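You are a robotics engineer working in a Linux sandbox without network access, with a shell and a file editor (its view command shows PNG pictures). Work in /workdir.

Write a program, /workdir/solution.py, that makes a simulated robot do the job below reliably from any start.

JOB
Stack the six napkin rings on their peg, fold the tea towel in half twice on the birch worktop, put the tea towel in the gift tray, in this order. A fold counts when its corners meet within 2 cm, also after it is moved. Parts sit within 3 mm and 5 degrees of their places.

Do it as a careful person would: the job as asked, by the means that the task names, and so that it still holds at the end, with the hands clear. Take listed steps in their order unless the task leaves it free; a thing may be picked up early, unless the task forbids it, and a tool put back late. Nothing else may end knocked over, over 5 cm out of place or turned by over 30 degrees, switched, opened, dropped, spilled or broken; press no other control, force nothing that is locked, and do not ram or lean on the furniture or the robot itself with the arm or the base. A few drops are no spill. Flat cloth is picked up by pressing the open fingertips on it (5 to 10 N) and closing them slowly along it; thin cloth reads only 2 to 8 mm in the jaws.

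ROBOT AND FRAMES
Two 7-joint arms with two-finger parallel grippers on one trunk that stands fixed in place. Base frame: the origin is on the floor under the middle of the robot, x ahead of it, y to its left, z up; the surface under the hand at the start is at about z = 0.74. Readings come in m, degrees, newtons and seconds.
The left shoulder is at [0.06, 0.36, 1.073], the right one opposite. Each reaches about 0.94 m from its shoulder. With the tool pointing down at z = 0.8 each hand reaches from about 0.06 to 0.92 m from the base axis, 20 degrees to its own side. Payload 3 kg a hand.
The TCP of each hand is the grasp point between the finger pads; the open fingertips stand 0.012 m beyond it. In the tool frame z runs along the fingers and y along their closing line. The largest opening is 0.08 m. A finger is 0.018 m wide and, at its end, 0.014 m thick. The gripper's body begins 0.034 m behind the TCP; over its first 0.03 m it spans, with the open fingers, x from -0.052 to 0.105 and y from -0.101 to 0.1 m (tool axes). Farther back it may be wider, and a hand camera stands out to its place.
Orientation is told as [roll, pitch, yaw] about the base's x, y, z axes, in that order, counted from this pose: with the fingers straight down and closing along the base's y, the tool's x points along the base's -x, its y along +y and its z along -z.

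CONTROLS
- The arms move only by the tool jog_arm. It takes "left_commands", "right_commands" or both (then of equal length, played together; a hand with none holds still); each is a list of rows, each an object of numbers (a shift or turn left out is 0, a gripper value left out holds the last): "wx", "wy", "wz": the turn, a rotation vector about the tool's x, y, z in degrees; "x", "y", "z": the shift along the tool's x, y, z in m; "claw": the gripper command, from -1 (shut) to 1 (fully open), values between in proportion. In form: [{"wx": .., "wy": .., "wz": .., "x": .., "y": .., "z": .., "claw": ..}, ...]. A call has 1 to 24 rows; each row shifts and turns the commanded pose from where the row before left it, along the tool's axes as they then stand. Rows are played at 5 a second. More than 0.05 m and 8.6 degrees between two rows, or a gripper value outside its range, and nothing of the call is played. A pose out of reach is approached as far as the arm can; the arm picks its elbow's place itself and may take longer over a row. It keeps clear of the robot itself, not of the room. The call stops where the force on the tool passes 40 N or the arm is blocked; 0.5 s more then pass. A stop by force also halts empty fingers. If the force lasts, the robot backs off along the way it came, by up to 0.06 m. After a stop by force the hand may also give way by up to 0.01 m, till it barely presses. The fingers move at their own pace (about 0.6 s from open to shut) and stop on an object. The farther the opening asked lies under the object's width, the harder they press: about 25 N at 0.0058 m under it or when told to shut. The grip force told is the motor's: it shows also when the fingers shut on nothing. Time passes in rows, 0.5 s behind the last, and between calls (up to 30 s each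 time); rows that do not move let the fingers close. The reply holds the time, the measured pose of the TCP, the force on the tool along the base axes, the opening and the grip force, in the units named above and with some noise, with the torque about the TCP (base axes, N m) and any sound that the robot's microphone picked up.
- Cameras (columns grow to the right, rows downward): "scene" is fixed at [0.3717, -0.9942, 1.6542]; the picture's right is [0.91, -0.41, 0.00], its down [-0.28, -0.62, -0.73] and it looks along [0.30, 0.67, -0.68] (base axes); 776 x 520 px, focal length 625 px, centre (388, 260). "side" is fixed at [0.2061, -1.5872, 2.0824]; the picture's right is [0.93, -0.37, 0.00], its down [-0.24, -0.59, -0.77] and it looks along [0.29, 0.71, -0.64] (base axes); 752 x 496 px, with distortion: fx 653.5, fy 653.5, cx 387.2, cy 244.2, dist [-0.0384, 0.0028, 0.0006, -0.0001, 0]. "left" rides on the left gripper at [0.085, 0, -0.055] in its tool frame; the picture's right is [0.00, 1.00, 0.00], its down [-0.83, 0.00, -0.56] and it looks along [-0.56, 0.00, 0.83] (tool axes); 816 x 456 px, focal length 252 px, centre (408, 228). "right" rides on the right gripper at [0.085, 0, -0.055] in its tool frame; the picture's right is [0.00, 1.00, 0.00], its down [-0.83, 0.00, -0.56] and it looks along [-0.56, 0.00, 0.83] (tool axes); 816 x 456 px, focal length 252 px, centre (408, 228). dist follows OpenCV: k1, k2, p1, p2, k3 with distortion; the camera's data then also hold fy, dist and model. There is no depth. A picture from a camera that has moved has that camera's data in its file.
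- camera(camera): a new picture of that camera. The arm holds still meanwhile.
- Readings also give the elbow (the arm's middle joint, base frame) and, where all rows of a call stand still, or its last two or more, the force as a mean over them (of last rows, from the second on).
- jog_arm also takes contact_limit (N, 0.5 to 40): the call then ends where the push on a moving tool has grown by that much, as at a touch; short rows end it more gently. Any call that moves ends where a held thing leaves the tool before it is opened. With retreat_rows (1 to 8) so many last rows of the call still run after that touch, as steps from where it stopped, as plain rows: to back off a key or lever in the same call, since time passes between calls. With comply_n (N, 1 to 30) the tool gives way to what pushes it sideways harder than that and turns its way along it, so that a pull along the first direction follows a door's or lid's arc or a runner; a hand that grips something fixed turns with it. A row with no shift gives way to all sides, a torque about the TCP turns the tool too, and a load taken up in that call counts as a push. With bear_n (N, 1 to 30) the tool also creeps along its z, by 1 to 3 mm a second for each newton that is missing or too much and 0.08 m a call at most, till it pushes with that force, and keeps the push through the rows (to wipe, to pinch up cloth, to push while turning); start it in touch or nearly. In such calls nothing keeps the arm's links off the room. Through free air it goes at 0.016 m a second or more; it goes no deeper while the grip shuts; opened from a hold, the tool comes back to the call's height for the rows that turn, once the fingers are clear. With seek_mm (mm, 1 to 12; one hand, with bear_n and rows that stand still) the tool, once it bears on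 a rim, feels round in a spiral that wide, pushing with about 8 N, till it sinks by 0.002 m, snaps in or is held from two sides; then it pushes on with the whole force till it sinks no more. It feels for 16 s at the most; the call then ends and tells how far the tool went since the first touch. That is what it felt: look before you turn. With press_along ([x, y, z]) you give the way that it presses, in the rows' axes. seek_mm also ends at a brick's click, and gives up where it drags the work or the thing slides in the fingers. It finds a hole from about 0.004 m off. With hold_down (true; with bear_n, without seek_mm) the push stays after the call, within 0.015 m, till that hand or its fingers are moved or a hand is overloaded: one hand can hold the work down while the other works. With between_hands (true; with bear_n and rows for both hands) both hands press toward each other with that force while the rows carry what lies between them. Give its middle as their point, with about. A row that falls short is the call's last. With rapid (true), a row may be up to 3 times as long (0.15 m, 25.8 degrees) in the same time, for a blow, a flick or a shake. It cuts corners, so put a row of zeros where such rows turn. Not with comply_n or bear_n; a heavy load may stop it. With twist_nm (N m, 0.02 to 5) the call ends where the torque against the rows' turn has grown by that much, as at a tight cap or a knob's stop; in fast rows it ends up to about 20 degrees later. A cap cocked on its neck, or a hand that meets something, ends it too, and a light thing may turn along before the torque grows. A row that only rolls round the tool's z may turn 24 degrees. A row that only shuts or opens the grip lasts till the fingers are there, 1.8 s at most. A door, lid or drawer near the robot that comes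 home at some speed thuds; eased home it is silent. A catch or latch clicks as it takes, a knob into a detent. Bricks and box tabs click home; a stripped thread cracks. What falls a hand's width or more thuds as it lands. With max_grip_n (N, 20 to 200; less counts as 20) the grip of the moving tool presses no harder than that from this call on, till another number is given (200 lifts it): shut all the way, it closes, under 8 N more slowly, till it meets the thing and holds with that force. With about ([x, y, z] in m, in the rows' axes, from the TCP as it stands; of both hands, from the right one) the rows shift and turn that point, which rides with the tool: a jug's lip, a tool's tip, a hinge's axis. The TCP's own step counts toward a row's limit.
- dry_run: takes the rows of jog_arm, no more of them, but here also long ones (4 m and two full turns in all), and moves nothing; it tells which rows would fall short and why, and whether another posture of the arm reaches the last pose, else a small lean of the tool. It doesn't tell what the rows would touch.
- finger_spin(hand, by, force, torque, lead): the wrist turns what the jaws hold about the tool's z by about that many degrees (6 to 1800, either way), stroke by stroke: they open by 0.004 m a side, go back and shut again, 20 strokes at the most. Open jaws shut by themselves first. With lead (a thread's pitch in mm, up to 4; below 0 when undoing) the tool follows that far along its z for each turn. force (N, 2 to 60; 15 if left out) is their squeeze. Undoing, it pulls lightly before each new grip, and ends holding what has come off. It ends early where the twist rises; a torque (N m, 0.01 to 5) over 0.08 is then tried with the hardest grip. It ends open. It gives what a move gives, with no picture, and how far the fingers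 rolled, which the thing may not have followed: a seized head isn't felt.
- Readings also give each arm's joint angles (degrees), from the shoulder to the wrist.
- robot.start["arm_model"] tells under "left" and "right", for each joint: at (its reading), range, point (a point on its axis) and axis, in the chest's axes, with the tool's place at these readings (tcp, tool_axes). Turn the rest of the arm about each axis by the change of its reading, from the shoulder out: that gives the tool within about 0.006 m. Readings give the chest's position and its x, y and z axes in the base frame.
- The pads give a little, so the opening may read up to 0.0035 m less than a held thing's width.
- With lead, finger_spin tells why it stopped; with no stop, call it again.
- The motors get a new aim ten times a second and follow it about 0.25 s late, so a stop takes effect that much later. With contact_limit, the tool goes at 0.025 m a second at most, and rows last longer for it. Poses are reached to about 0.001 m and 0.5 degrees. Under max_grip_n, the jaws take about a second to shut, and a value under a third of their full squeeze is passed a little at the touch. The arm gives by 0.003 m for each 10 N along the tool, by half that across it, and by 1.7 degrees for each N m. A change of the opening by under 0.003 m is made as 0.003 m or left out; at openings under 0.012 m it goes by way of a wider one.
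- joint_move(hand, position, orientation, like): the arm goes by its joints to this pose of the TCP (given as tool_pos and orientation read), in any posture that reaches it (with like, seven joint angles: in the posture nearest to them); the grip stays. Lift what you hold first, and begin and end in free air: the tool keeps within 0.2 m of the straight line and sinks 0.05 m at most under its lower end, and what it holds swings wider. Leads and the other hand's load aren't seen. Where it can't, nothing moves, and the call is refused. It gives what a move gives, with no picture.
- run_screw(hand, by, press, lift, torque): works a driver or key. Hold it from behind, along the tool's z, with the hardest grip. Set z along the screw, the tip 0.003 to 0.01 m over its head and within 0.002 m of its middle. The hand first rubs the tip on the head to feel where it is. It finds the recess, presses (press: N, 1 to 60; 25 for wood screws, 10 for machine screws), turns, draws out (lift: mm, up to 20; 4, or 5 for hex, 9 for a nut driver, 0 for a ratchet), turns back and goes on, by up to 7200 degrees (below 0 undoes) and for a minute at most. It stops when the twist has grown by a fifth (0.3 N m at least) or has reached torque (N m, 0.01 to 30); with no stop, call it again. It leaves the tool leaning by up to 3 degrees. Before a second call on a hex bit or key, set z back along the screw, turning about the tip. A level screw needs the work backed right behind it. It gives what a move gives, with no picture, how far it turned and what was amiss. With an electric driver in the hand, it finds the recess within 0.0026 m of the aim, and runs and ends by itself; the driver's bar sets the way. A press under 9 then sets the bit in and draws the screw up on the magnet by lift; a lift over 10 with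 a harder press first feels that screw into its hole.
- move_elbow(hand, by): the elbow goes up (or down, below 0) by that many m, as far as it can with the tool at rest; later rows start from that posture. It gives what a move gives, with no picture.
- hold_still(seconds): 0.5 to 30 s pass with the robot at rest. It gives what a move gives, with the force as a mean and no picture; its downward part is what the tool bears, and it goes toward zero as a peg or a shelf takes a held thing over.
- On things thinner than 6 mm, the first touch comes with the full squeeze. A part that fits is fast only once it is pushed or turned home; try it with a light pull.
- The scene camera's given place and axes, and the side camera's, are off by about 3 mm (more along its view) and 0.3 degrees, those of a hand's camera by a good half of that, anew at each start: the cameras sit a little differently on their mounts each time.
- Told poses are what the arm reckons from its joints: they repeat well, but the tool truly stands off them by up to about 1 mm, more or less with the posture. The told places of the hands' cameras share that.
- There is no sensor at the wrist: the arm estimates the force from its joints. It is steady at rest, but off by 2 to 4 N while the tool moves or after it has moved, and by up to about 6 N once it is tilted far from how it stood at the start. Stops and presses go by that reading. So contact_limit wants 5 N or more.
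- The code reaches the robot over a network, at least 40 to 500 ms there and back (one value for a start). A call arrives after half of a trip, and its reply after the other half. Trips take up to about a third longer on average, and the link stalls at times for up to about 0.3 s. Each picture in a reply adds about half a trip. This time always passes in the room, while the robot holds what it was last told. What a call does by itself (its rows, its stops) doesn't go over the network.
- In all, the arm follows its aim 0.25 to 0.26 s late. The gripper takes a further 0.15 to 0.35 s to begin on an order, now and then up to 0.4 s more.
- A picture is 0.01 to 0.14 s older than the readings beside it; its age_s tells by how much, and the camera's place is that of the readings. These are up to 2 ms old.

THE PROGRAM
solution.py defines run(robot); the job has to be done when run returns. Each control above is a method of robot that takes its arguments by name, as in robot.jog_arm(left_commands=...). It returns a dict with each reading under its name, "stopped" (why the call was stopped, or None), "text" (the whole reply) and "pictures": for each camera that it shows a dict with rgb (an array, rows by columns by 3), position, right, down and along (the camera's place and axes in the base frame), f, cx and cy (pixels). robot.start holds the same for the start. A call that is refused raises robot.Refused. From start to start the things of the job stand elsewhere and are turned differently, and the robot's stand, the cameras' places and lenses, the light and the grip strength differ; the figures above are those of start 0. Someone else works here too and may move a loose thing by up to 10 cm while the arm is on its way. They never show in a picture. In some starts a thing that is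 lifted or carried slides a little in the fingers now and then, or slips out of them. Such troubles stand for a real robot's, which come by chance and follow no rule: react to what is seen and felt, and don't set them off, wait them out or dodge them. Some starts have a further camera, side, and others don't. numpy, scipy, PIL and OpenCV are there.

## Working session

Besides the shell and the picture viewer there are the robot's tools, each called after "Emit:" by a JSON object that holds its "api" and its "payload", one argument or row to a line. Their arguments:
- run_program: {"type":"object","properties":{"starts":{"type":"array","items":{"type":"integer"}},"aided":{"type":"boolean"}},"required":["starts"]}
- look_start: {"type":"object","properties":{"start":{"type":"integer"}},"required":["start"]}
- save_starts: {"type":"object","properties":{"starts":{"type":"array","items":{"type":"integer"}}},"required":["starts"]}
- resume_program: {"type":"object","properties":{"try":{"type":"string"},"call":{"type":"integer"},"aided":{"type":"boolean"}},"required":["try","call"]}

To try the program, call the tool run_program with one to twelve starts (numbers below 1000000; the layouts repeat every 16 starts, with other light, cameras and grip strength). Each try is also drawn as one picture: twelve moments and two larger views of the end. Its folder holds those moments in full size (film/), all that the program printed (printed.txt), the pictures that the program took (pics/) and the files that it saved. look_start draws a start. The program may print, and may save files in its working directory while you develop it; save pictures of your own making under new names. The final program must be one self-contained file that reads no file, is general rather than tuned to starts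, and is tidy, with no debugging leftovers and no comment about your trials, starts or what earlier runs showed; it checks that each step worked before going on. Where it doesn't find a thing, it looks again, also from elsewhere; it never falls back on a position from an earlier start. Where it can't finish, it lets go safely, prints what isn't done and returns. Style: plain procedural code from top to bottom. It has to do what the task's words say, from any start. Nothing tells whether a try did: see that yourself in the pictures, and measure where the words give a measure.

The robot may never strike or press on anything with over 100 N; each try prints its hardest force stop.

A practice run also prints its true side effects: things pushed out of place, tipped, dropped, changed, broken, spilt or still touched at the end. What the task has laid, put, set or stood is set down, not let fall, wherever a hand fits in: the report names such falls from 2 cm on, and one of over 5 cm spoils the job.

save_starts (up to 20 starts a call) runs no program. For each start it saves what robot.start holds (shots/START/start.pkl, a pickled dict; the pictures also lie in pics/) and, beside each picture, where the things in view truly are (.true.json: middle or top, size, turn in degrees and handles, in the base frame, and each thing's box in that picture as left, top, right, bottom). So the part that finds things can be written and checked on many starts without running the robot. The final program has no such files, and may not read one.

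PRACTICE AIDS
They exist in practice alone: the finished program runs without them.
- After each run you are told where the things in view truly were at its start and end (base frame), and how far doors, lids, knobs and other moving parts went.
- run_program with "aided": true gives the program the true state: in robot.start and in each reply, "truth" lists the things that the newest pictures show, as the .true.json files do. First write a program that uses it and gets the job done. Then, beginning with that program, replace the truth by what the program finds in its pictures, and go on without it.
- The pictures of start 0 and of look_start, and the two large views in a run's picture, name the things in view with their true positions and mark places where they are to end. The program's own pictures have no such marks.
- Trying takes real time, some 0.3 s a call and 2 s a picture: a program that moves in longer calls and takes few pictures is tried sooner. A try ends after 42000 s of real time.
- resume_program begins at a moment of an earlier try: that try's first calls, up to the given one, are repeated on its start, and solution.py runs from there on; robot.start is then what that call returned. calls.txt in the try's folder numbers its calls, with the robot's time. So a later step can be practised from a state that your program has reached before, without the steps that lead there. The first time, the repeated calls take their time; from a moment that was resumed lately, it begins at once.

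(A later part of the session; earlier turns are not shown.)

View /workdir/view/m_scene_0.png

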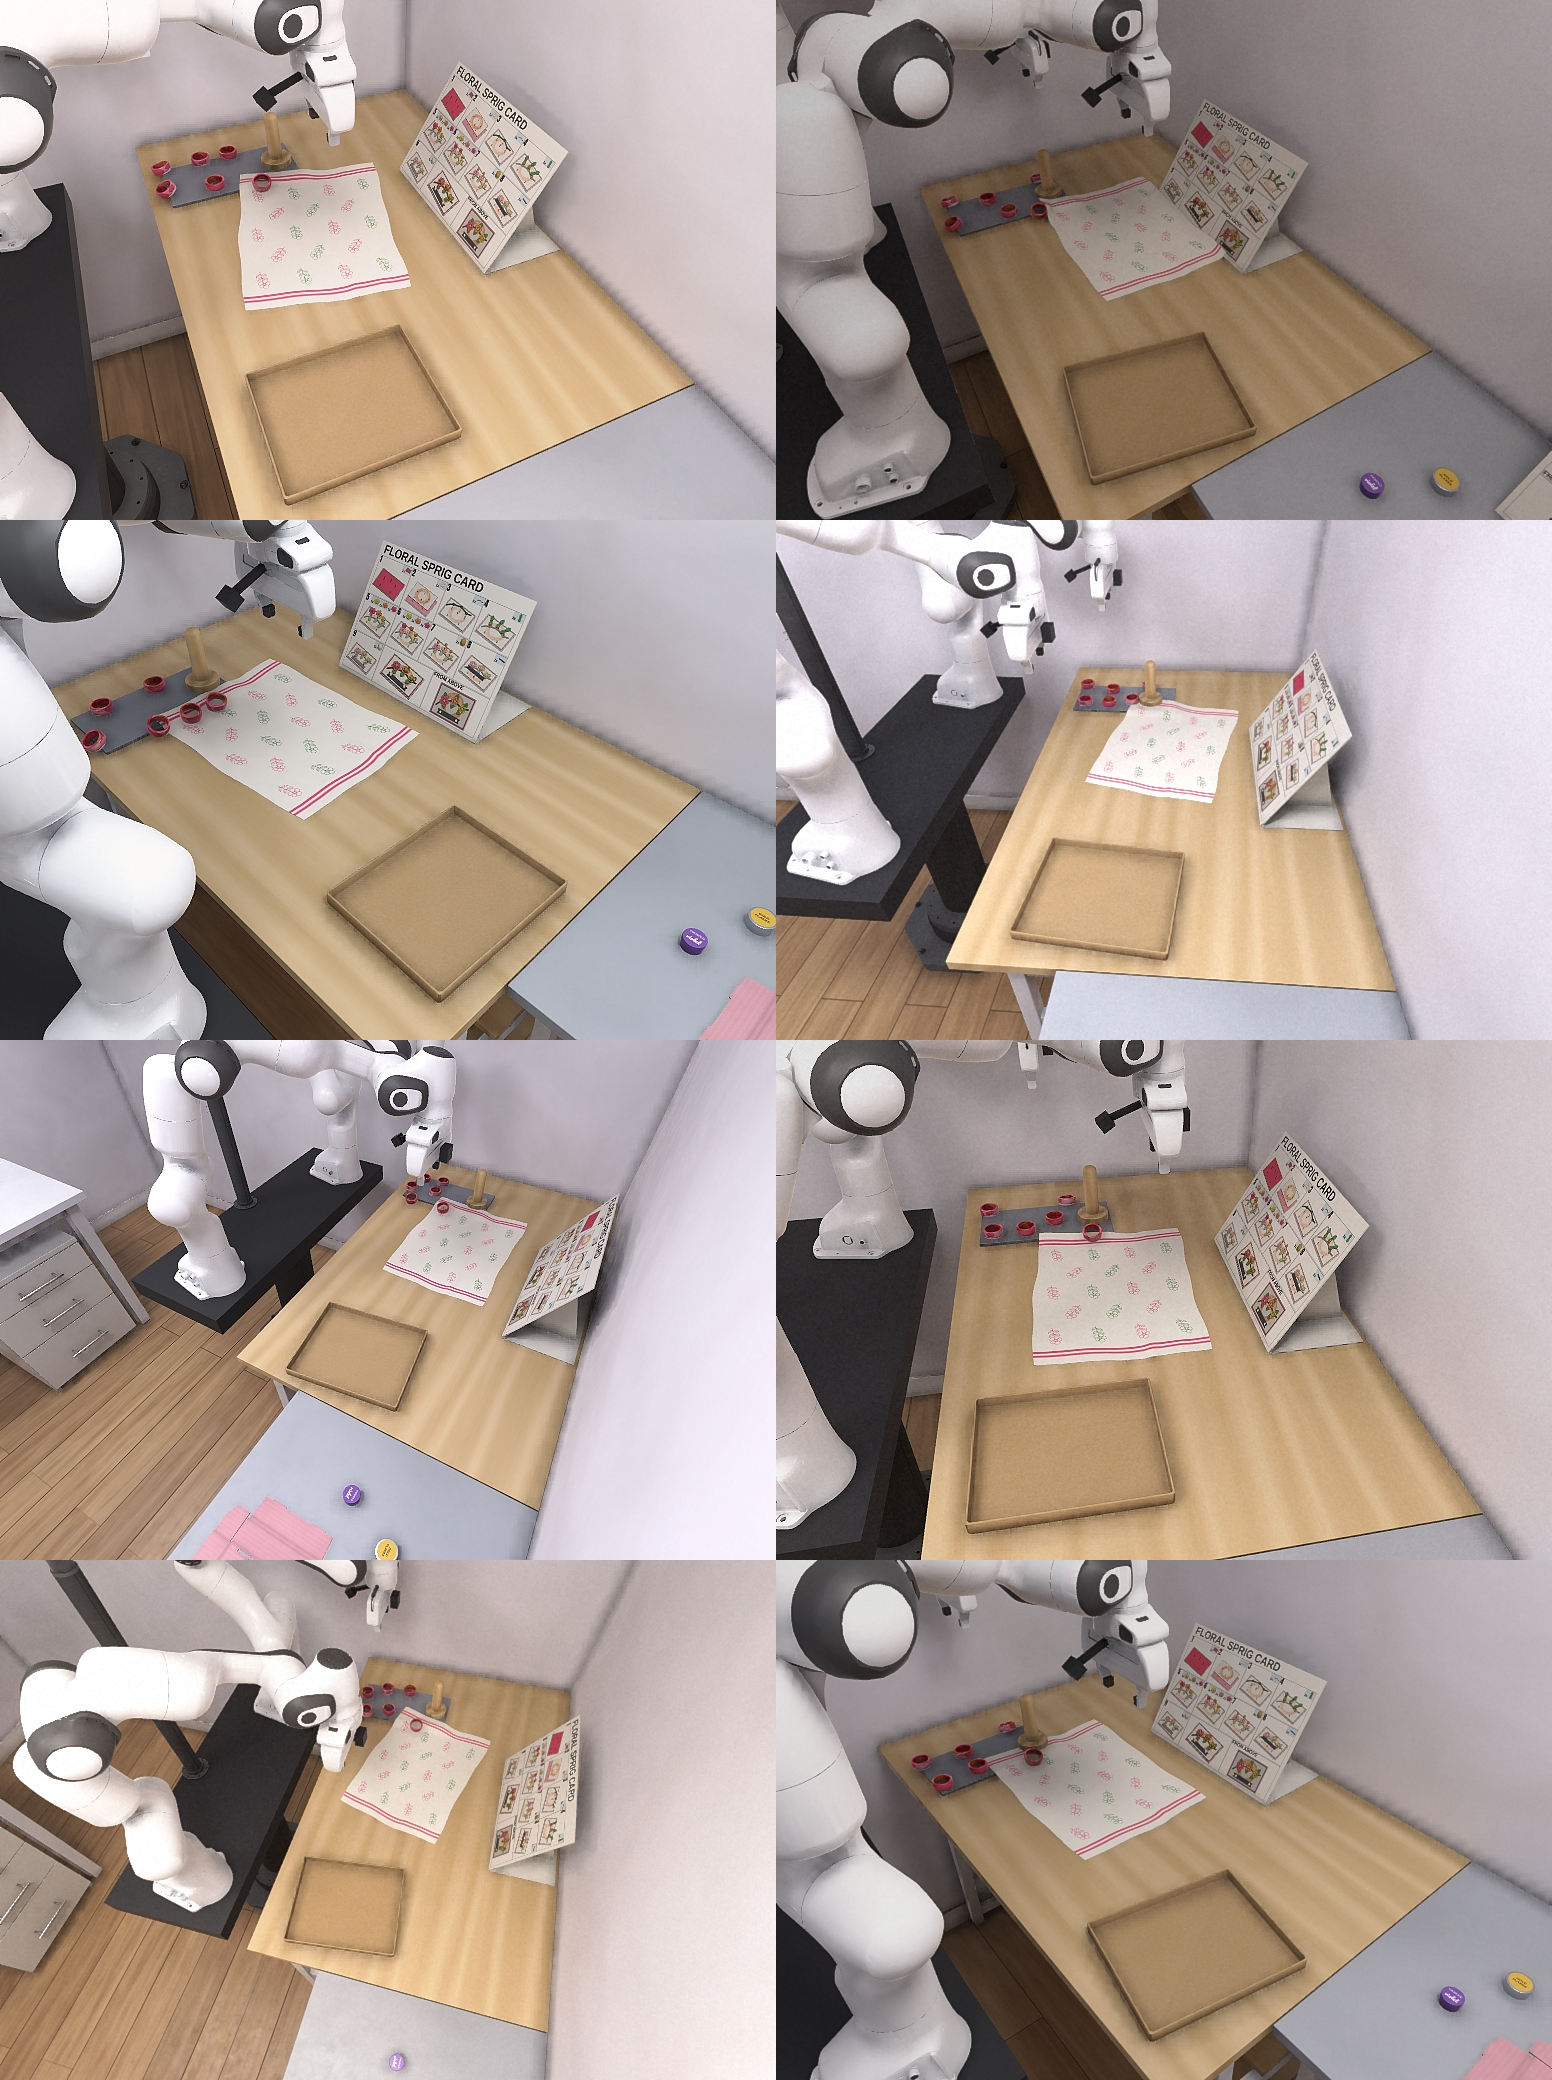

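View /workdir/view/m_left_0.png

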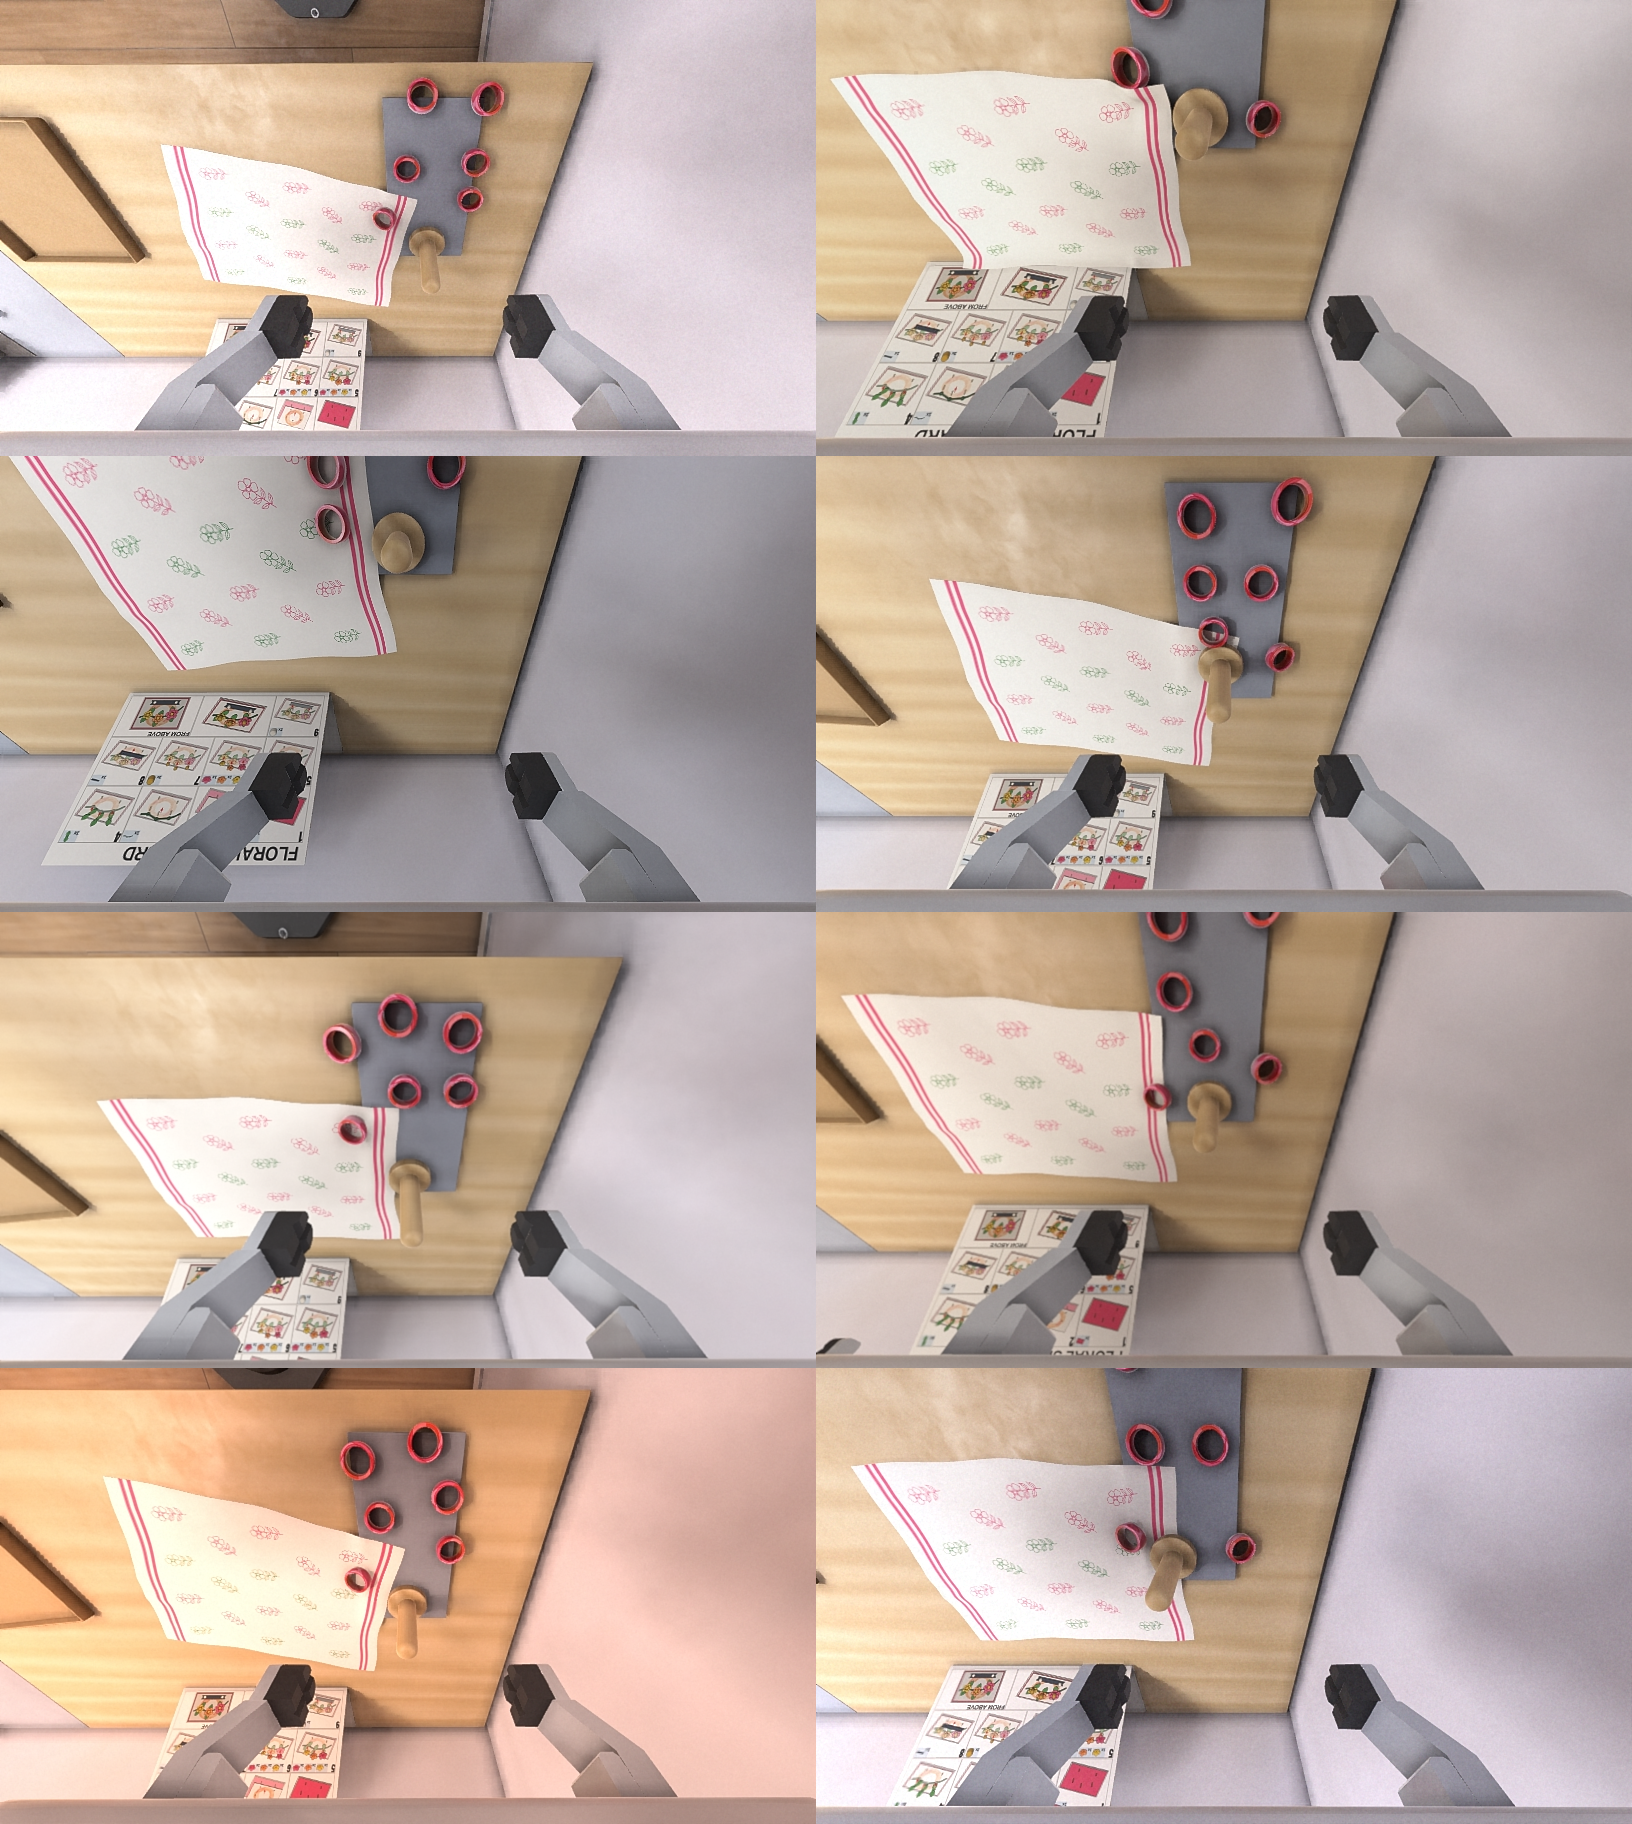

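View /workdir/view/m_left_1.png

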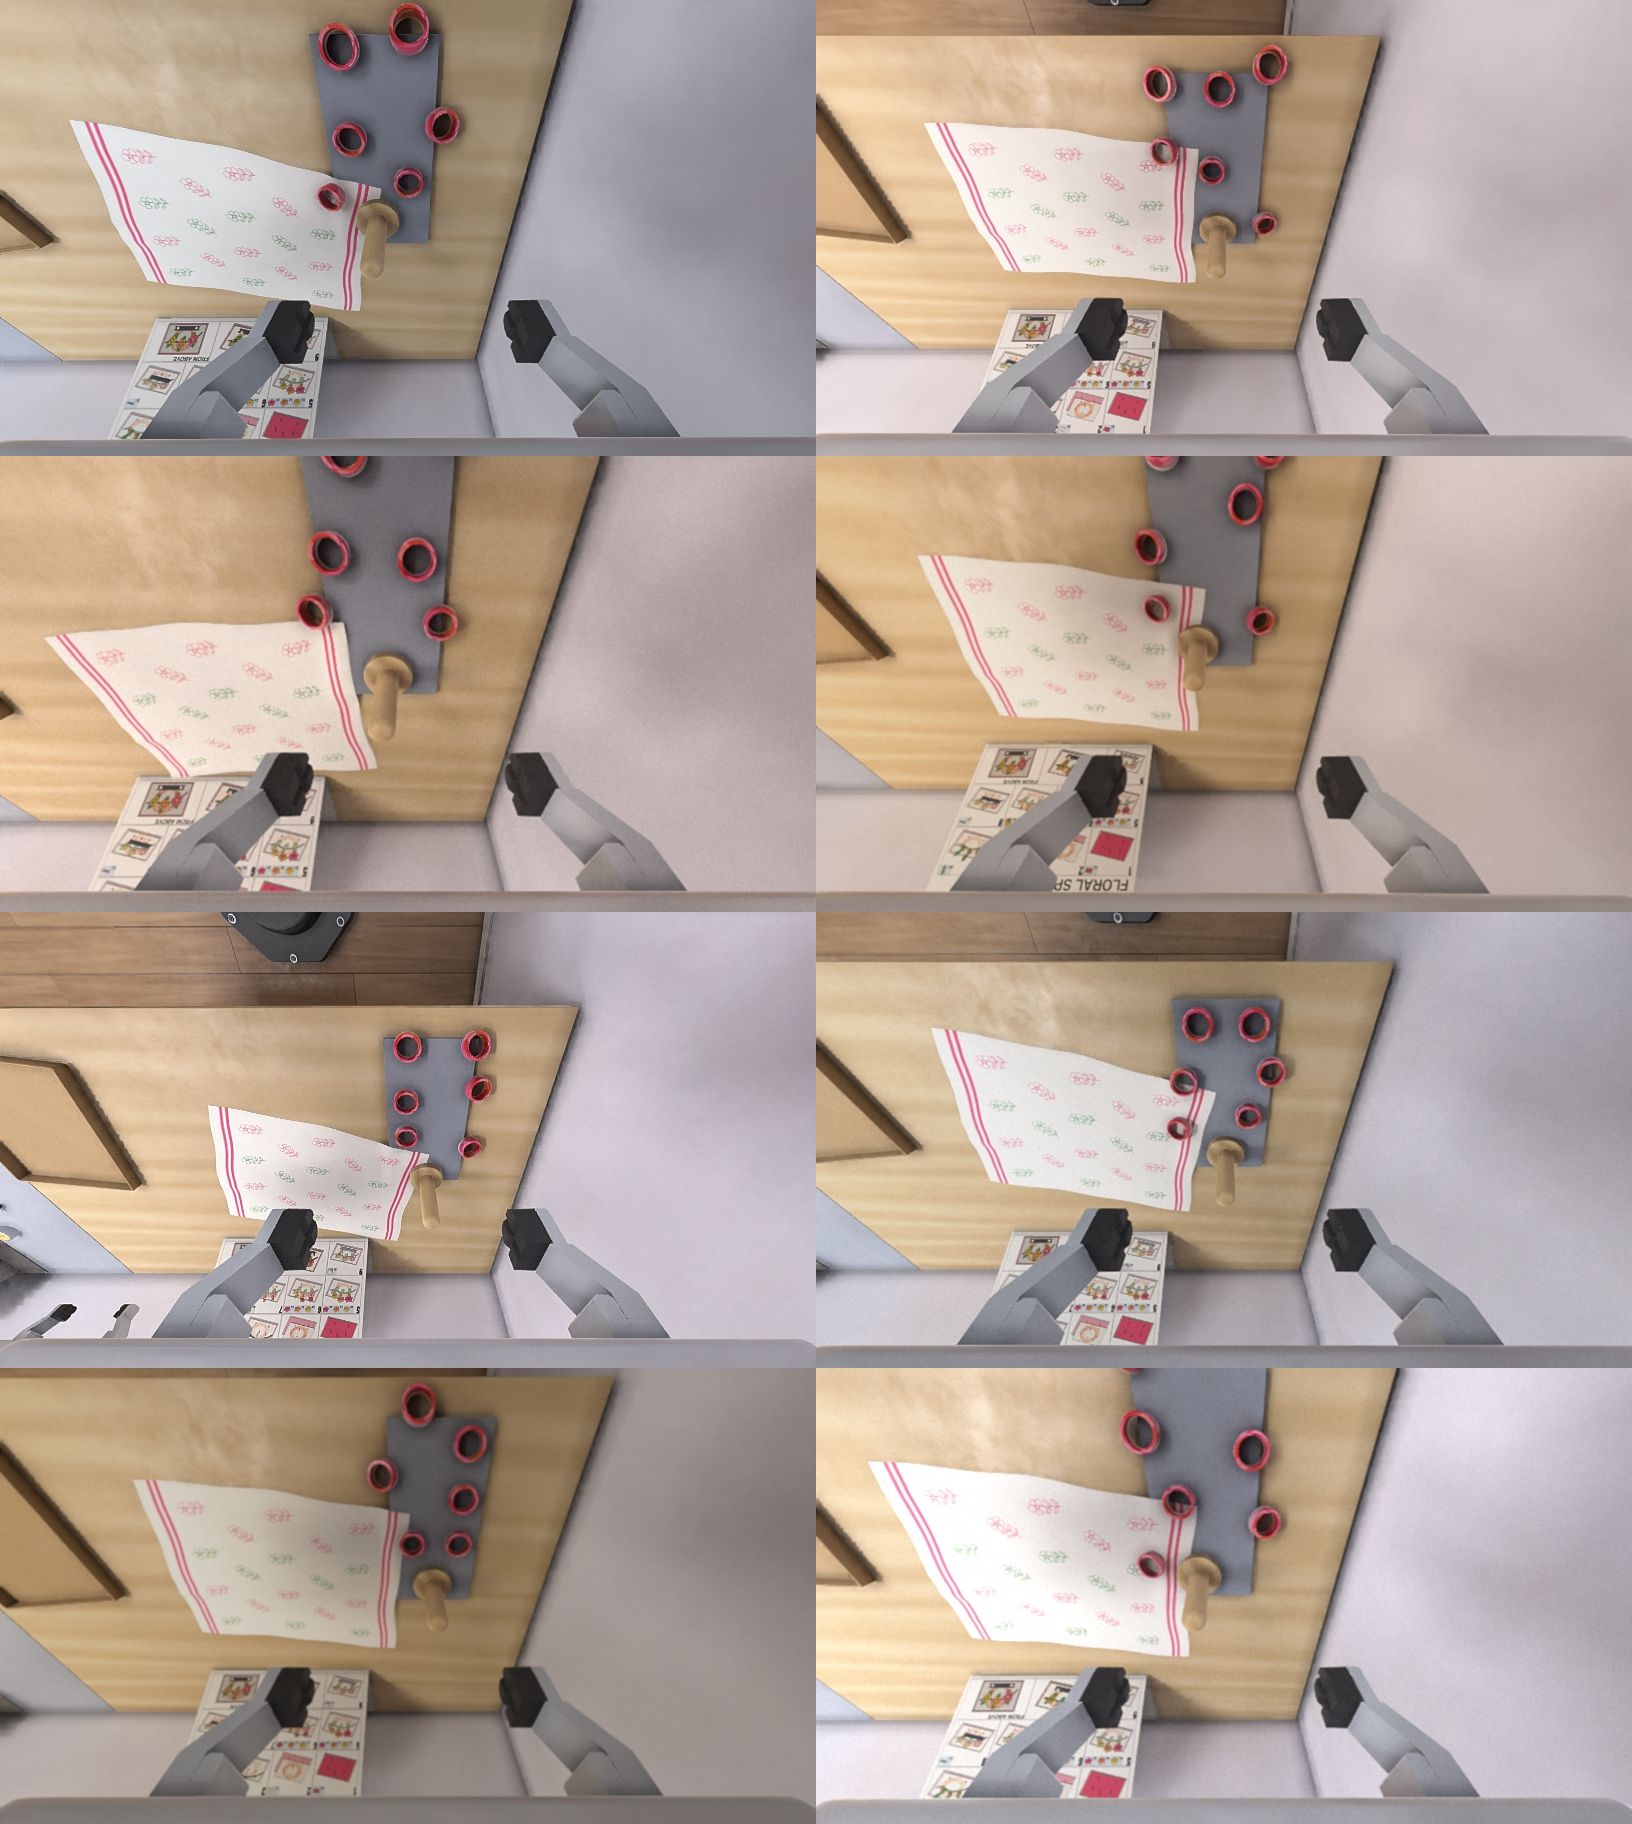

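```bash
cd /workdir; mkdir -p exp; cat > exp/base.py <<'E'
import numpy as np, cv2, time, pickle
from scipy.spatial.transform import Rotation as Rot
R0=np.diag([-1.,1.,-1.])
S={}
def ori(roll=0,pitch=0,yaw=0):
    return Rot.from_euler('xyz',[roll,pitch,yaw],degrees=True).as_matrix()@R0
def note(r):
    S['r']=r
    if r.get('truth'): S['truth']=r['truth']
    return r
def pose(h):
    r=S['r']; return np.array(r[h+'_tool_pos'],float), ori(*r[h+'_orientation'])
def rows_to(p,R,p1,R1,step=0.04,ang=7.0,n=None,claw=None):
    rv=Rot.from_matrix(R.T@R1).as_rotvec(degrees=True)
    if n is None: n=max(1,int(np.ceil(max(np.linalg.norm(p1-p)/step,np.linalg.norm(rv)/ang))))
    rows=[];Rk=R
    dR=Rot.from_rotvec(rv/n,degrees=True).as_matrix()
    for k in range(n):
        d=Rk.T@((p1-p)/n)
        row=dict(x=d[0],y=d[1],z=d[2],wx=rv[0]/n,wy=rv[1]/n,wz=rv[2]/n)
        if claw is not None: row['claw']=claw
        rows.append({a:float(b) for a,b in row.items()}); Rk=Rk@dR
    return rows
def jog(robot,h,rows,**kw):
    for i in range(0,len(rows),24):
        r=note(robot.jog_arm(**{h+'_commands':rows[i:i+24]},**kw))
        if r['stopped']: print('  stopped',h,r['stopped']); break
    return r
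def go(robot,h,p1,R1=None,step=0.04,ang=7.0,claw=None,**kw):
    p,R=pose(h)
    if R1 is None: R1=R
    r=jog(robot,h,rows_to(p,R,np.array(p1,float),R1,step,ang,claw=claw),**kw)
    return r
def show(tag,h):
    r=S['r'];print(tag,r['t'],r[h+'_tool_pos'],r[h+'_orientation'],'F',r[h+'_force'],'w',r[h+'_width'],r[h+'_grip_force'],r['stopped'])
def things(name):
    return [t for t in S['truth'] if t['name']==name]
def snap(robot,c):
    r=robot.camera(camera=c)
    if r.get('truth'): S['truth']=r['truth']
    return r['pictures'][c]
E
cat > exp/e1.py <<'E'
def run(robot):
    import os
    print(os.getcwd(), os.listdir('.'))
    note(robot.start)
    print(type(S['truth']), str(S['truth'])[:600])
    rings=things('napkin ring'); peg=things('wooden peg')[0]
    t0=time.time()
    r=go(robot,'left',[0.55,0.33,0.98],ori())
    print(r['text']); print(r.keys(), r['pictures'].keys(), time.time()-t0)
    r=robot.camera(camera='left'); print(r['text'],r.keys())
    c=np.array(rings[2]['centre']); pg=np.array(peg['centre'])
    go(robot,'left',[c[0],c[1],0.83]); show('above','left'); snap(robot,'left')
    go(robot,'left',[c[0],c[1],0.766],step=0.02); show('at','left'); snap(robot,'left')
    jog(robot,'left',[dict(claw=-1)]); show('grip','left'); snap(robot,'left')
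    go(robot,'left',[c[0],c[1],0.93]); show('up','left')
    go(robot,'left',[pg[0],pg[1],0.93]); show('over','left'); snap(robot,'left')
    go(robot,'right',[pg[0]+0.03,0.10,0.93],ori(60,0,0)); show('r','right');snap(robot,'right')
    r=go(robot,'left',[pg[0],pg[1],0.84],step=0.01,contact_limit=6); show('down','left'); print(r['text']); snap(robot,'left');snap(robot,'right')
    jog(robot,'left',[dict(claw=0.6)]); show('open','left'); print(S['r']['text']);snap(robot,'left');snap(robot,'right')
    go(robot,'left',[pg[0],pg[1],0.98]); snap(robot,'left');snap(robot,'right')
    print(things('napkin ring'))
E
cat exp/base.py exp/e1.py > solution.py
```

```text
(no output)
```

Emit:
{"api": "run_program", "payload": {
  "starts": [0],
  "aided": true
}}

```text
start 0: the program ran to its end; ended at 22 s after 22 calls; force stops 0; side effects: none; picture: runs/002_start0/film.png
truly, at the start (base frame, m): napkin ring middle [0.39, 0.337, 0.757], turned 148.0 degrees; napkin ring middle [0.395, 0.437, 0.754], turned 158.0 degrees; napkin ring middle [0.504, 0.313, 0.758], turned -130.0 degrees; napkin ring middle [0.493, 0.432, 0.758], turned 113.0 degrees; napkin ring middle [0.608, 0.268, 0.757], turned 7.0 degrees; napkin ring middle [0.564, 0.432, 0.758], turned -92.0 degrees; tea towel middle [0.677, 0.07, 0.741], its own corners [[0.897, 0.261, 0.741], [0.569, 0.333, 0.75], [0.465, -0.113, 0.741], [0.792, -0.187, 0.741]], 100% lying open; birch worktop top [0.748, -0.01, 0.74], turned -90.0 degrees; gift tray top [0.568, -0.409, 0.744], turned -91.0 degrees; ring board middle [0.553, 0.355, 0.744], turned -90.0 degrees; wooden peg middle [0.67, 0.355, 0.818], turned -90.0 degrees
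truly, at the end (base frame, m): napkin ring middle [0.39, 0.337, 0.757], turned 148.0 degrees; napkin ring middle [0.395, 0.437, 0.754], turned 158.0 degrees; napkin ring middle [0.67, 0.356, 0.774], turned -130.0 degrees; napkin ring middle [0.493, 0.432, 0.758], turned 113.0 degrees; napkin ring middle [0.608, 0.268, 0.757], turned 7.0 degrees; napkin ring middle [0.564, 0.432, 0.758], turned -92.0 degrees; tea towel middle [0.677, 0.07, 0.741], its own corners [[0.897, 0.261, 0.741], [0.569, 0.333, 0.75], [0.465, -0.113, 0.741], [0.792, -0.187, 0.741]], 100% lying open; birch worktop top [0.748, -0.01, 0.74], turned -90.0 degrees; gift tray top [0.568, -0.409, 0.744], turned -91.0 degrees; wooden peg middle [0.67, 0.355, 0.818], turned -90.0 degrees; ring board middle [0.553, 0.355, 0.744], turned -90.0 degrees; card leaflet middle [1.042, -0.01, 0.873], turned -90.0 degrees
ce: 24.5
left_joint angles: [0.0, 28.2, 0.5, 113.8, -0.4, 38.0, 0.7]
left_elbow: [0.2819, 0.3589, 1.3129]
right_tool_pos: [0.6999, 0.0995, 0.93]
right_orientation: [60.2, 0.2, -0.3]
right_force: [-4.4, -0.8, -1.2]
right_ft_torque: [-0.07, -0.17, -0.3]
right_width: 0.08
right_grip_force: 0.0
right_joint angles: [4.7, 49.9, 33.0, 84.6, 55.3, 36.7, -20.0]
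right_elbow: [0.3421, -0.2921, 1.224]
left joints allow a turn about the tool's z of: [240.0, -150.0]
chest position: [-0.0, -0.0001, 1.0732]
chest axes: [[1.0, 0.0, 0.0], [0.0, 1.0, 0.0], [0.0, 0.0, 1.0]]
stopped in row 10 (left hand): the force on the tool changed by as much as was asked; the commanded pose now lies on the row's line, as far along as the tool got
open 19.7 [0.6702, 0.3558, 0.8538] [0.0, 0.0, 0.0] F [-1.4, -0.6, -1.9] w 0.0638 0.0 None
t: 19.7
left_tool_pos: [0.6702, 0.3558, 0.8538]
left_orientation: [0.0, 0.0, 0.0]
left_force: [-1.4, -0.6, -1.9]
left_mean force: [-1.24, -0.62, -1.86]
left_ft_torque: [-0.03, -0.06, -0.11]
left_width: 0.0638
left_grip_force: 0.0
left_joint angles: [-0.1, 28.0, 0.5, 114.0, -0.4, 37.9, 0.7]
left_elbow: [0.2809, 0.3598, 1.313]
right_tool_pos: [0.6999, 0.0995, 0.93]
right_orientation: [60.2, 0.2, -0.3]
right_force: [-4.4, -0.9, -1.1]
right_mean force: [-4.31, -0.88, -1.17]
right_ft_torque: [-0.07, -0.18, -0.31]
right_width: 0.08
right_grip_force: 0.0
right_joint angles: [4.7, 49.9, 33.0, 84.6, 55.3, 36.7, -20.0]
right_elbow: [0.3421, -0.2921, 1.224]
left joints allow a turn about the tool's z of: [240.0, -150.0]
chest position: [-0.0, -0.0001, 1.0732]
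chest axes: [[1.0, 0.0, 0.0], [0.0, 1.0, 0.0], [0.0, 0.0, 1.0]]
[{'name': 'napkin ring', 'centre': [0.39, 0.337, 0.757], 'size': [0.046, 0.046, 0.018], 'yaw': 148.0, 'tilt': 24, 'foot_top_z': [0.736, 0.778]}, {'name': 'napkin ring', 'centre': [0.395, 0.437, 0.754], 'size': [0.046, 0.046, 0.018], 'yaw': 158.0, 'tilt': 15, 'foot_top_z': [0.738, 0.771]}, {'name': 'napkin ring', 'centre': [0.67, 0.356, 0.774], 'size': [0.046, 0.046, 0.018], 'yaw': -130.0, 'tilt': 0, 'foot_top_z': [0.765, 0.783]}, {'name': 'napkin ring', 'centre': [0.493, 0.432, 0.758], 'size': [0.046, 0.046, 0.018], 'yaw': 113.0, 'tilt': 1, 'foot_top_z': [0.748, 0.767]}, {'name': 'napkin ring', 'centre': [0.608, 0.268, 0.757], 'size': [0.046, 0.046, 0.018], 'yaw': 7.0, 'tilt': 20, 'foot_top_z': [0.74, 0.774]}, {'name': 'napkin ring', 'centre': [0.564, 0.432, 0.758], 'size': [0.046, 0.046, 0.018], 'yaw': -92.0, 'tilt': 2, 'foot_top_z': [0.748, 0.768]}]
```

```bash
cd /workdir; ls runs/002_start0 runs/002_start0/*/; cat runs/002_start0/printed.txt | head -90; cat runs/002_start0/calls.txt
```

```text
runs/002_start0:
calls.txt
film
film.png
pics
printed.txt
solution.py

runs/002_start0/film/:
00_0s.png
01_0s.png
02_5s.png
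03_5s.png
04_5s.png
05_11s.png
06_11s.png
07_18s.png
08_18s.png
09_18s.png
10_22s.png
11_22s.png

runs/002_start0/pics/:
000_left.json
000_left.png
000_right.json
000_right.png
000_scene.json
000_scene.png
000_side.json
000_side.png
002_left.json
002_left.png
004_left.json
004_left.png
007_left.json
007_left.png
009_left.json
009_left.png
013_left.json
013_left.png
015_right.json
015_right.png
018_left.json
018_left.png
019_right.json
019_right.png
021_left.json
021_left.png
022_right.json
022_right.png
024_left.json
024_left.png
025_right.json
025_right.png
/workdir/runs/002_start0 ['.link', 'solution.py', 'printed.txt', 'pics']
<class 'list'> [{'name': 'napkin ring', 'centre': [0.39, 0.337, 0.757], 'size': [0.046, 0.046, 0.018], 'yaw': 148.0, 'tilt': 24, 'foot_top_z': [0.736, 0.778]}, {'name': 'napkin ring', 'centre': [0.395, 0.437, 0.754], 'size': [0.046, 0.046, 0.018], 'yaw': 158.0, 'tilt': 15, 'foot_top_z': [0.738, 0.771]}, {'name': 'napkin ring', 'centre': [0.504, 0.313, 0.758], 'size': [0.046, 0.046, 0.018], 'yaw': -130.0, 'tilt': 0, 'foot_top_z': [0.749, 0.767]}, {'name': 'napkin ring', 'centre': [0.493, 0.432, 0.758], 'size': [0.046, 0.046, 0.018], 'yaw': 113.0, 'tilt': 1, 'foot_top_z': [0.748, 0.767]}, {'name': 'napkin ring
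t: 1.6
left_tool_pos: [0.5497, 0.3295, 0.9809]
left_orientation: [0.0, 0.1, 0.0]
left_force: [0.3, 0.5, -0.6]
left_ft_torque: [-0.35, 0.42, -0.03]
left_width: 0.08
left_grip_force: 0.0
left_joint angles: [1.8, -2.6, 1.8, 136.1, 0.1, 46.6, 3.4]
left_elbow: [0.128, 0.3551, 1.392]
right_tool_pos: [0.6581, -0.102, 1.107]
right_orientation: [0.0, -0.1, 0.0]
right_force: [-0.6, 0.2, 0.0]
right_ft_torque: [0.03, -0.08, 0.11]
right_width: 0.08
right_grip_force: 0.2
right_joint angles: [18.8, 17.3, 5.3, 90.2, -1.7, 72.5, 24.4]
right_elbow: [0.2211, -0.2969, 1.3497]
left joints allow a turn about the tool's z of: [210.0, -110.0]
chest position: [-0.0003, -0.0002, 1.0732]
chest axes: [[1.0, 0.0, 0.0003], [0.0, 1.0, 0.0001], [-0.0003, -0.0001, 1.0]]
dict_keys(['stopped', 'text', 't', 'left_tool_pos', 'left_orientation', 'left_force', 'left_ft_torque', 'left_width', 'left_grip_force', 'left_joint angles', 'left_elbow', 'right_tool_pos', 'right_orientation', 'right_force', 'right_ft_torque', 'right_width', 'right_grip_force', 'right_joint angles', 'right_elbow', "left joints allow a turn about the tool's z of", 'chest position', 'chest axes', 'truth', 'pictures']) dict_keys([]) 2.080537796020508
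taken dict_keys(['stopped', 'text', 'taken', 'truth', 'pictures'])
above 3.3 [0.5038, 0.3134, 0.8297] [0.0, 0.0, 0.0] F [0.9, -0.4, -1.5] w 0.08 0.0 None
at 5.0 [0.5044, 0.313, 0.7661] [0.0, 0.0, 0.0] F [-0.2, 0.5, -1.0] w 0.08 0.0 None
grip 7.4 [0.5043, 0.313, 0.7662] [0.0, 0.0, 0.0] F [0.0, 0.5, -1.4] w 0.0447 24.2 None
up 9.3 [0.5034, 0.3129, 0.93] [0.0, 0.1, 0.0] F [-0.6, -0.9, -2.3] w 0.0447 24.6 None
over 10.9 [0.6706, 0.3555, 0.9306] [0.0, 0.0, 0.1] F [0.0, -0.3, -1.5] w 0.0447 24.9 None
r 13.6 [0.7, 0.0995, 0.9301] [60.2, 0.1, -0.3] F [-3.8, -0.8, -0.4] w 0.08 0.0 None
  stopped left stopped in row 10 (left hand): the force on the tool changed by as much as was asked; the commanded pose now lies on the row's line, as far along as the tool got
down 18.0 [0.6713, 0.3554, 0.8537] [0.0, 0.0, 0.0] F [-1.1, -0.7, -0.7] w 0.0447 24.5 stopped in row 10 (left hand): the force on the tool changed by as much as was asked; the commanded pose now lies on the row's line, as far along as the tool got
t: 18.0
left_tool_pos: [0.6713, 0.3554, 0.8537]
left_orientation: [0.0, 0.0, 0.0]
left_force: [-1.1, -0.7, -0.7]
left_ft_torque: [-0.15, 0.06, -0.11]
left_width: 0.0447
left_grip_force: 24.5
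left_joint angles: [0.0, 28.2, 0.5, 113.8, -0.4, 38.0, 0.7]
left_elbow: [0.2819, 0.3589, 1.3129]
right_tool_pos: [0.6999, 0.0995, 0.93]
right_orientation: [60.2, 0.2, -0.3]
right_force: [-4.4, -0.8, -1.2]
right_ft_torque: [-0.07, -0.17, -0.3]
right_width: 0.08
right_grip_force: 0.0
right_joint angles: [4.7, 49.9, 33.0, 84.6, 55.3, 36.7, -20.0]
right_elbow: [0.3421, -0.2921, 1.224]
left joints allow a turn about the tool's z of: [240.0, -150.0]
chest position: [-0.0, -0.0001, 1.0732]
chest axes: [[1.0, 0.0, 0.0], [0.0, 1.0, 0.0], [0.0, 0.0, 1.0]]
stopped in row 10 (left hand): the force on the tool changed by as much as was asked; the commanded pose now lies on the row's line, as far along as the tool got
open 19.7 [0.6702, 0.3558, 0.8538] [0.0, 0.0, 0.0] F [-1.4, -0.6, -1.9] w 0.0638 0.0 None
t: 19.7
left_tool_pos: [0.6702, 0.3558, 0.8538]
left_orientation: [0.0, 0.0, 0.0]
left_force: [-1.4, -0.6, -1.9]
left_mean force: [-1.24, -0.62, -1.86]
left_ft_torque: [-0.03, -0.06, -0.11]
left_width: 0.0638
left_grip_force: 0.0
left_joint angles: [-0.1, 28.0, 0.5, 114.0, -0.4, 37.9, 0.7]
left_elbow: [0.2809, 0.3598, 1.313]
right_tool_pos: [0.6999, 0.0995, 0.93]
right_orientation: [60.2, 0.2, -0.3]
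right_force: [-4.4, -0.9, -1.1]
right_mean force: [-4.31, -0.88, -1.17]
right_ft_torque: [-0.07, -0.18, -0.31]
right_width: 0.08
right_grip_force: 0.0
right_joint angles: [4.7, 49.9, 33.0, 84.6, 55.3, 36.7, -20.0]
right_elbow: [0.3421, -0.2921, 1.224]
left joints allow a turn about the tool's z of: [240.0, -150.0]
chest position: [-0.0, -0.0001, 1.0732]
chest axes: [[1.0, 0.0, 0.0], [0.0, 1.0, 0.0], [0.0, 0.0, 1.0]]
[{'name': 'napkin ring', 'centre': [0.39, 0.337, 0.757], 'size': [0.046, 0.046, 0.018], 'yaw': 148.0, 'tilt': 24, 'foot_top_z': [0.736, 0.778]}, {'name': 'napkin ring', 'centre': [0.395, 0.437, 0.754], 'size': [0.046, 0.046, 0.018], 'yaw': 158.0, 'tilt': 15, 'foot_top_z': [0.738, 0.771]}, {'name': 'napkin ring', 'centre': [0.67, 0.356, 0.774], 'size': [0.046, 0.046, 0.018], 'yaw': -130.0, 'tilt': 0, 'foot_top_z': [0.765, 0.783]}, {'name': 'napkin ring', 'centre': [0.493, 0.432, 0.758], 'size': [0.046, 0.046, 0.018], 'yaw': 113.0, 'tilt': 1, 'foot_top_z': [0.748, 0.767]}, {'name': 'napkin ring', 'centre': [0.608, 0.268, 0.757], 'size': [0.046, 0.046, 0.018], 'yaw': 7.0, 'tilt': 20, 'foot_top_z': [0.74, 0.774]}, {'name': 'napkin ring', 'centre': [0.564, 0.432, 0.758], 'size': [0.046, 0.046, 0.018], 'yaw': -92.0, 'tilt': 2, 'foot_top_z': [0.748, 0.768]}]
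1 1.6 s jog_arm
2 1.8 s camera
3 3.3 s jog_arm
4 3.5 s camera
5 5.0 s jog_arm
6 5.2 s camera
7 7.4 s jog_arm
8 7.5 s camera
9 9.3 s jog_arm
10 10.9 s jog_arm
11 11.1 s camera
12 13.6 s jog_arm
13 13.8 s camera
14 18.0 s jog_arm
15 18.1 s camera
16 18.4 s camera
17 19.7 s jog_arm
18 19.9 s camera
19 20.1 s camera
20 21.7 s jog_arm
21 21.8 s camera
22 22.0 s camera
```

View /workdir/runs/002_start0/film.png

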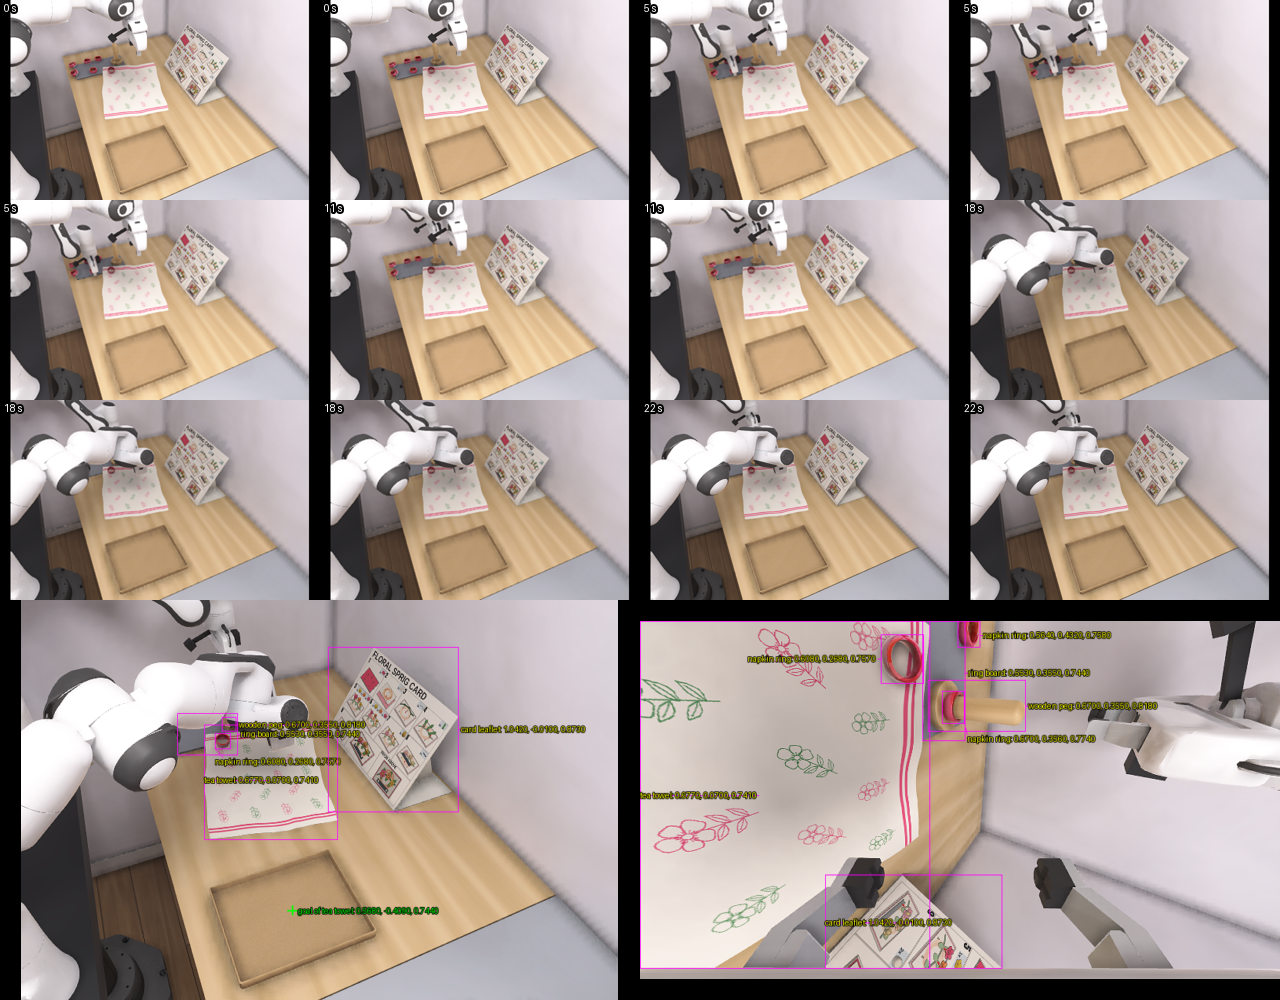

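```bash
cd /workdir; cat > tools/mont.py <<'E'
import sys,glob
from PIL import Image,ImageDraw
out=sys.argv[1]; cols=int(sys.argv[2]); sc=float(sys.argv[3]); fs=sys.argv[4:]
ims=[Image.open(f).convert('RGB') for f in fs]
ims=[i.resize((int(i.width*sc),int(i.height*sc)),Image.LANCZOS) for i in ims]
W=max(i.width for i in ims);H=max(i.height for i in ims)
M=Image.new('RGB',(W*cols,H*((len(ims)+cols-1)//cols)))
for i,im in enumerate(ims):
    ImageDraw.Draw(im).text((3,3),'/'.join(fs[i].split('/')[-3:]),fill=(0,0,255))
    M.paste(im,((i%cols)*W,(i//cols)*H))
M.save(out)
E
P=runs/002_start0/pics; python3 tools/mont.py view/a.png 2 1 $P/002_left.png $P/004_left.png $P/007_left.png $P/009_left.png $P/013_left.png $P/018_left.png $P/019_right.png $P/024_left.png
```

```text
(no output)
```

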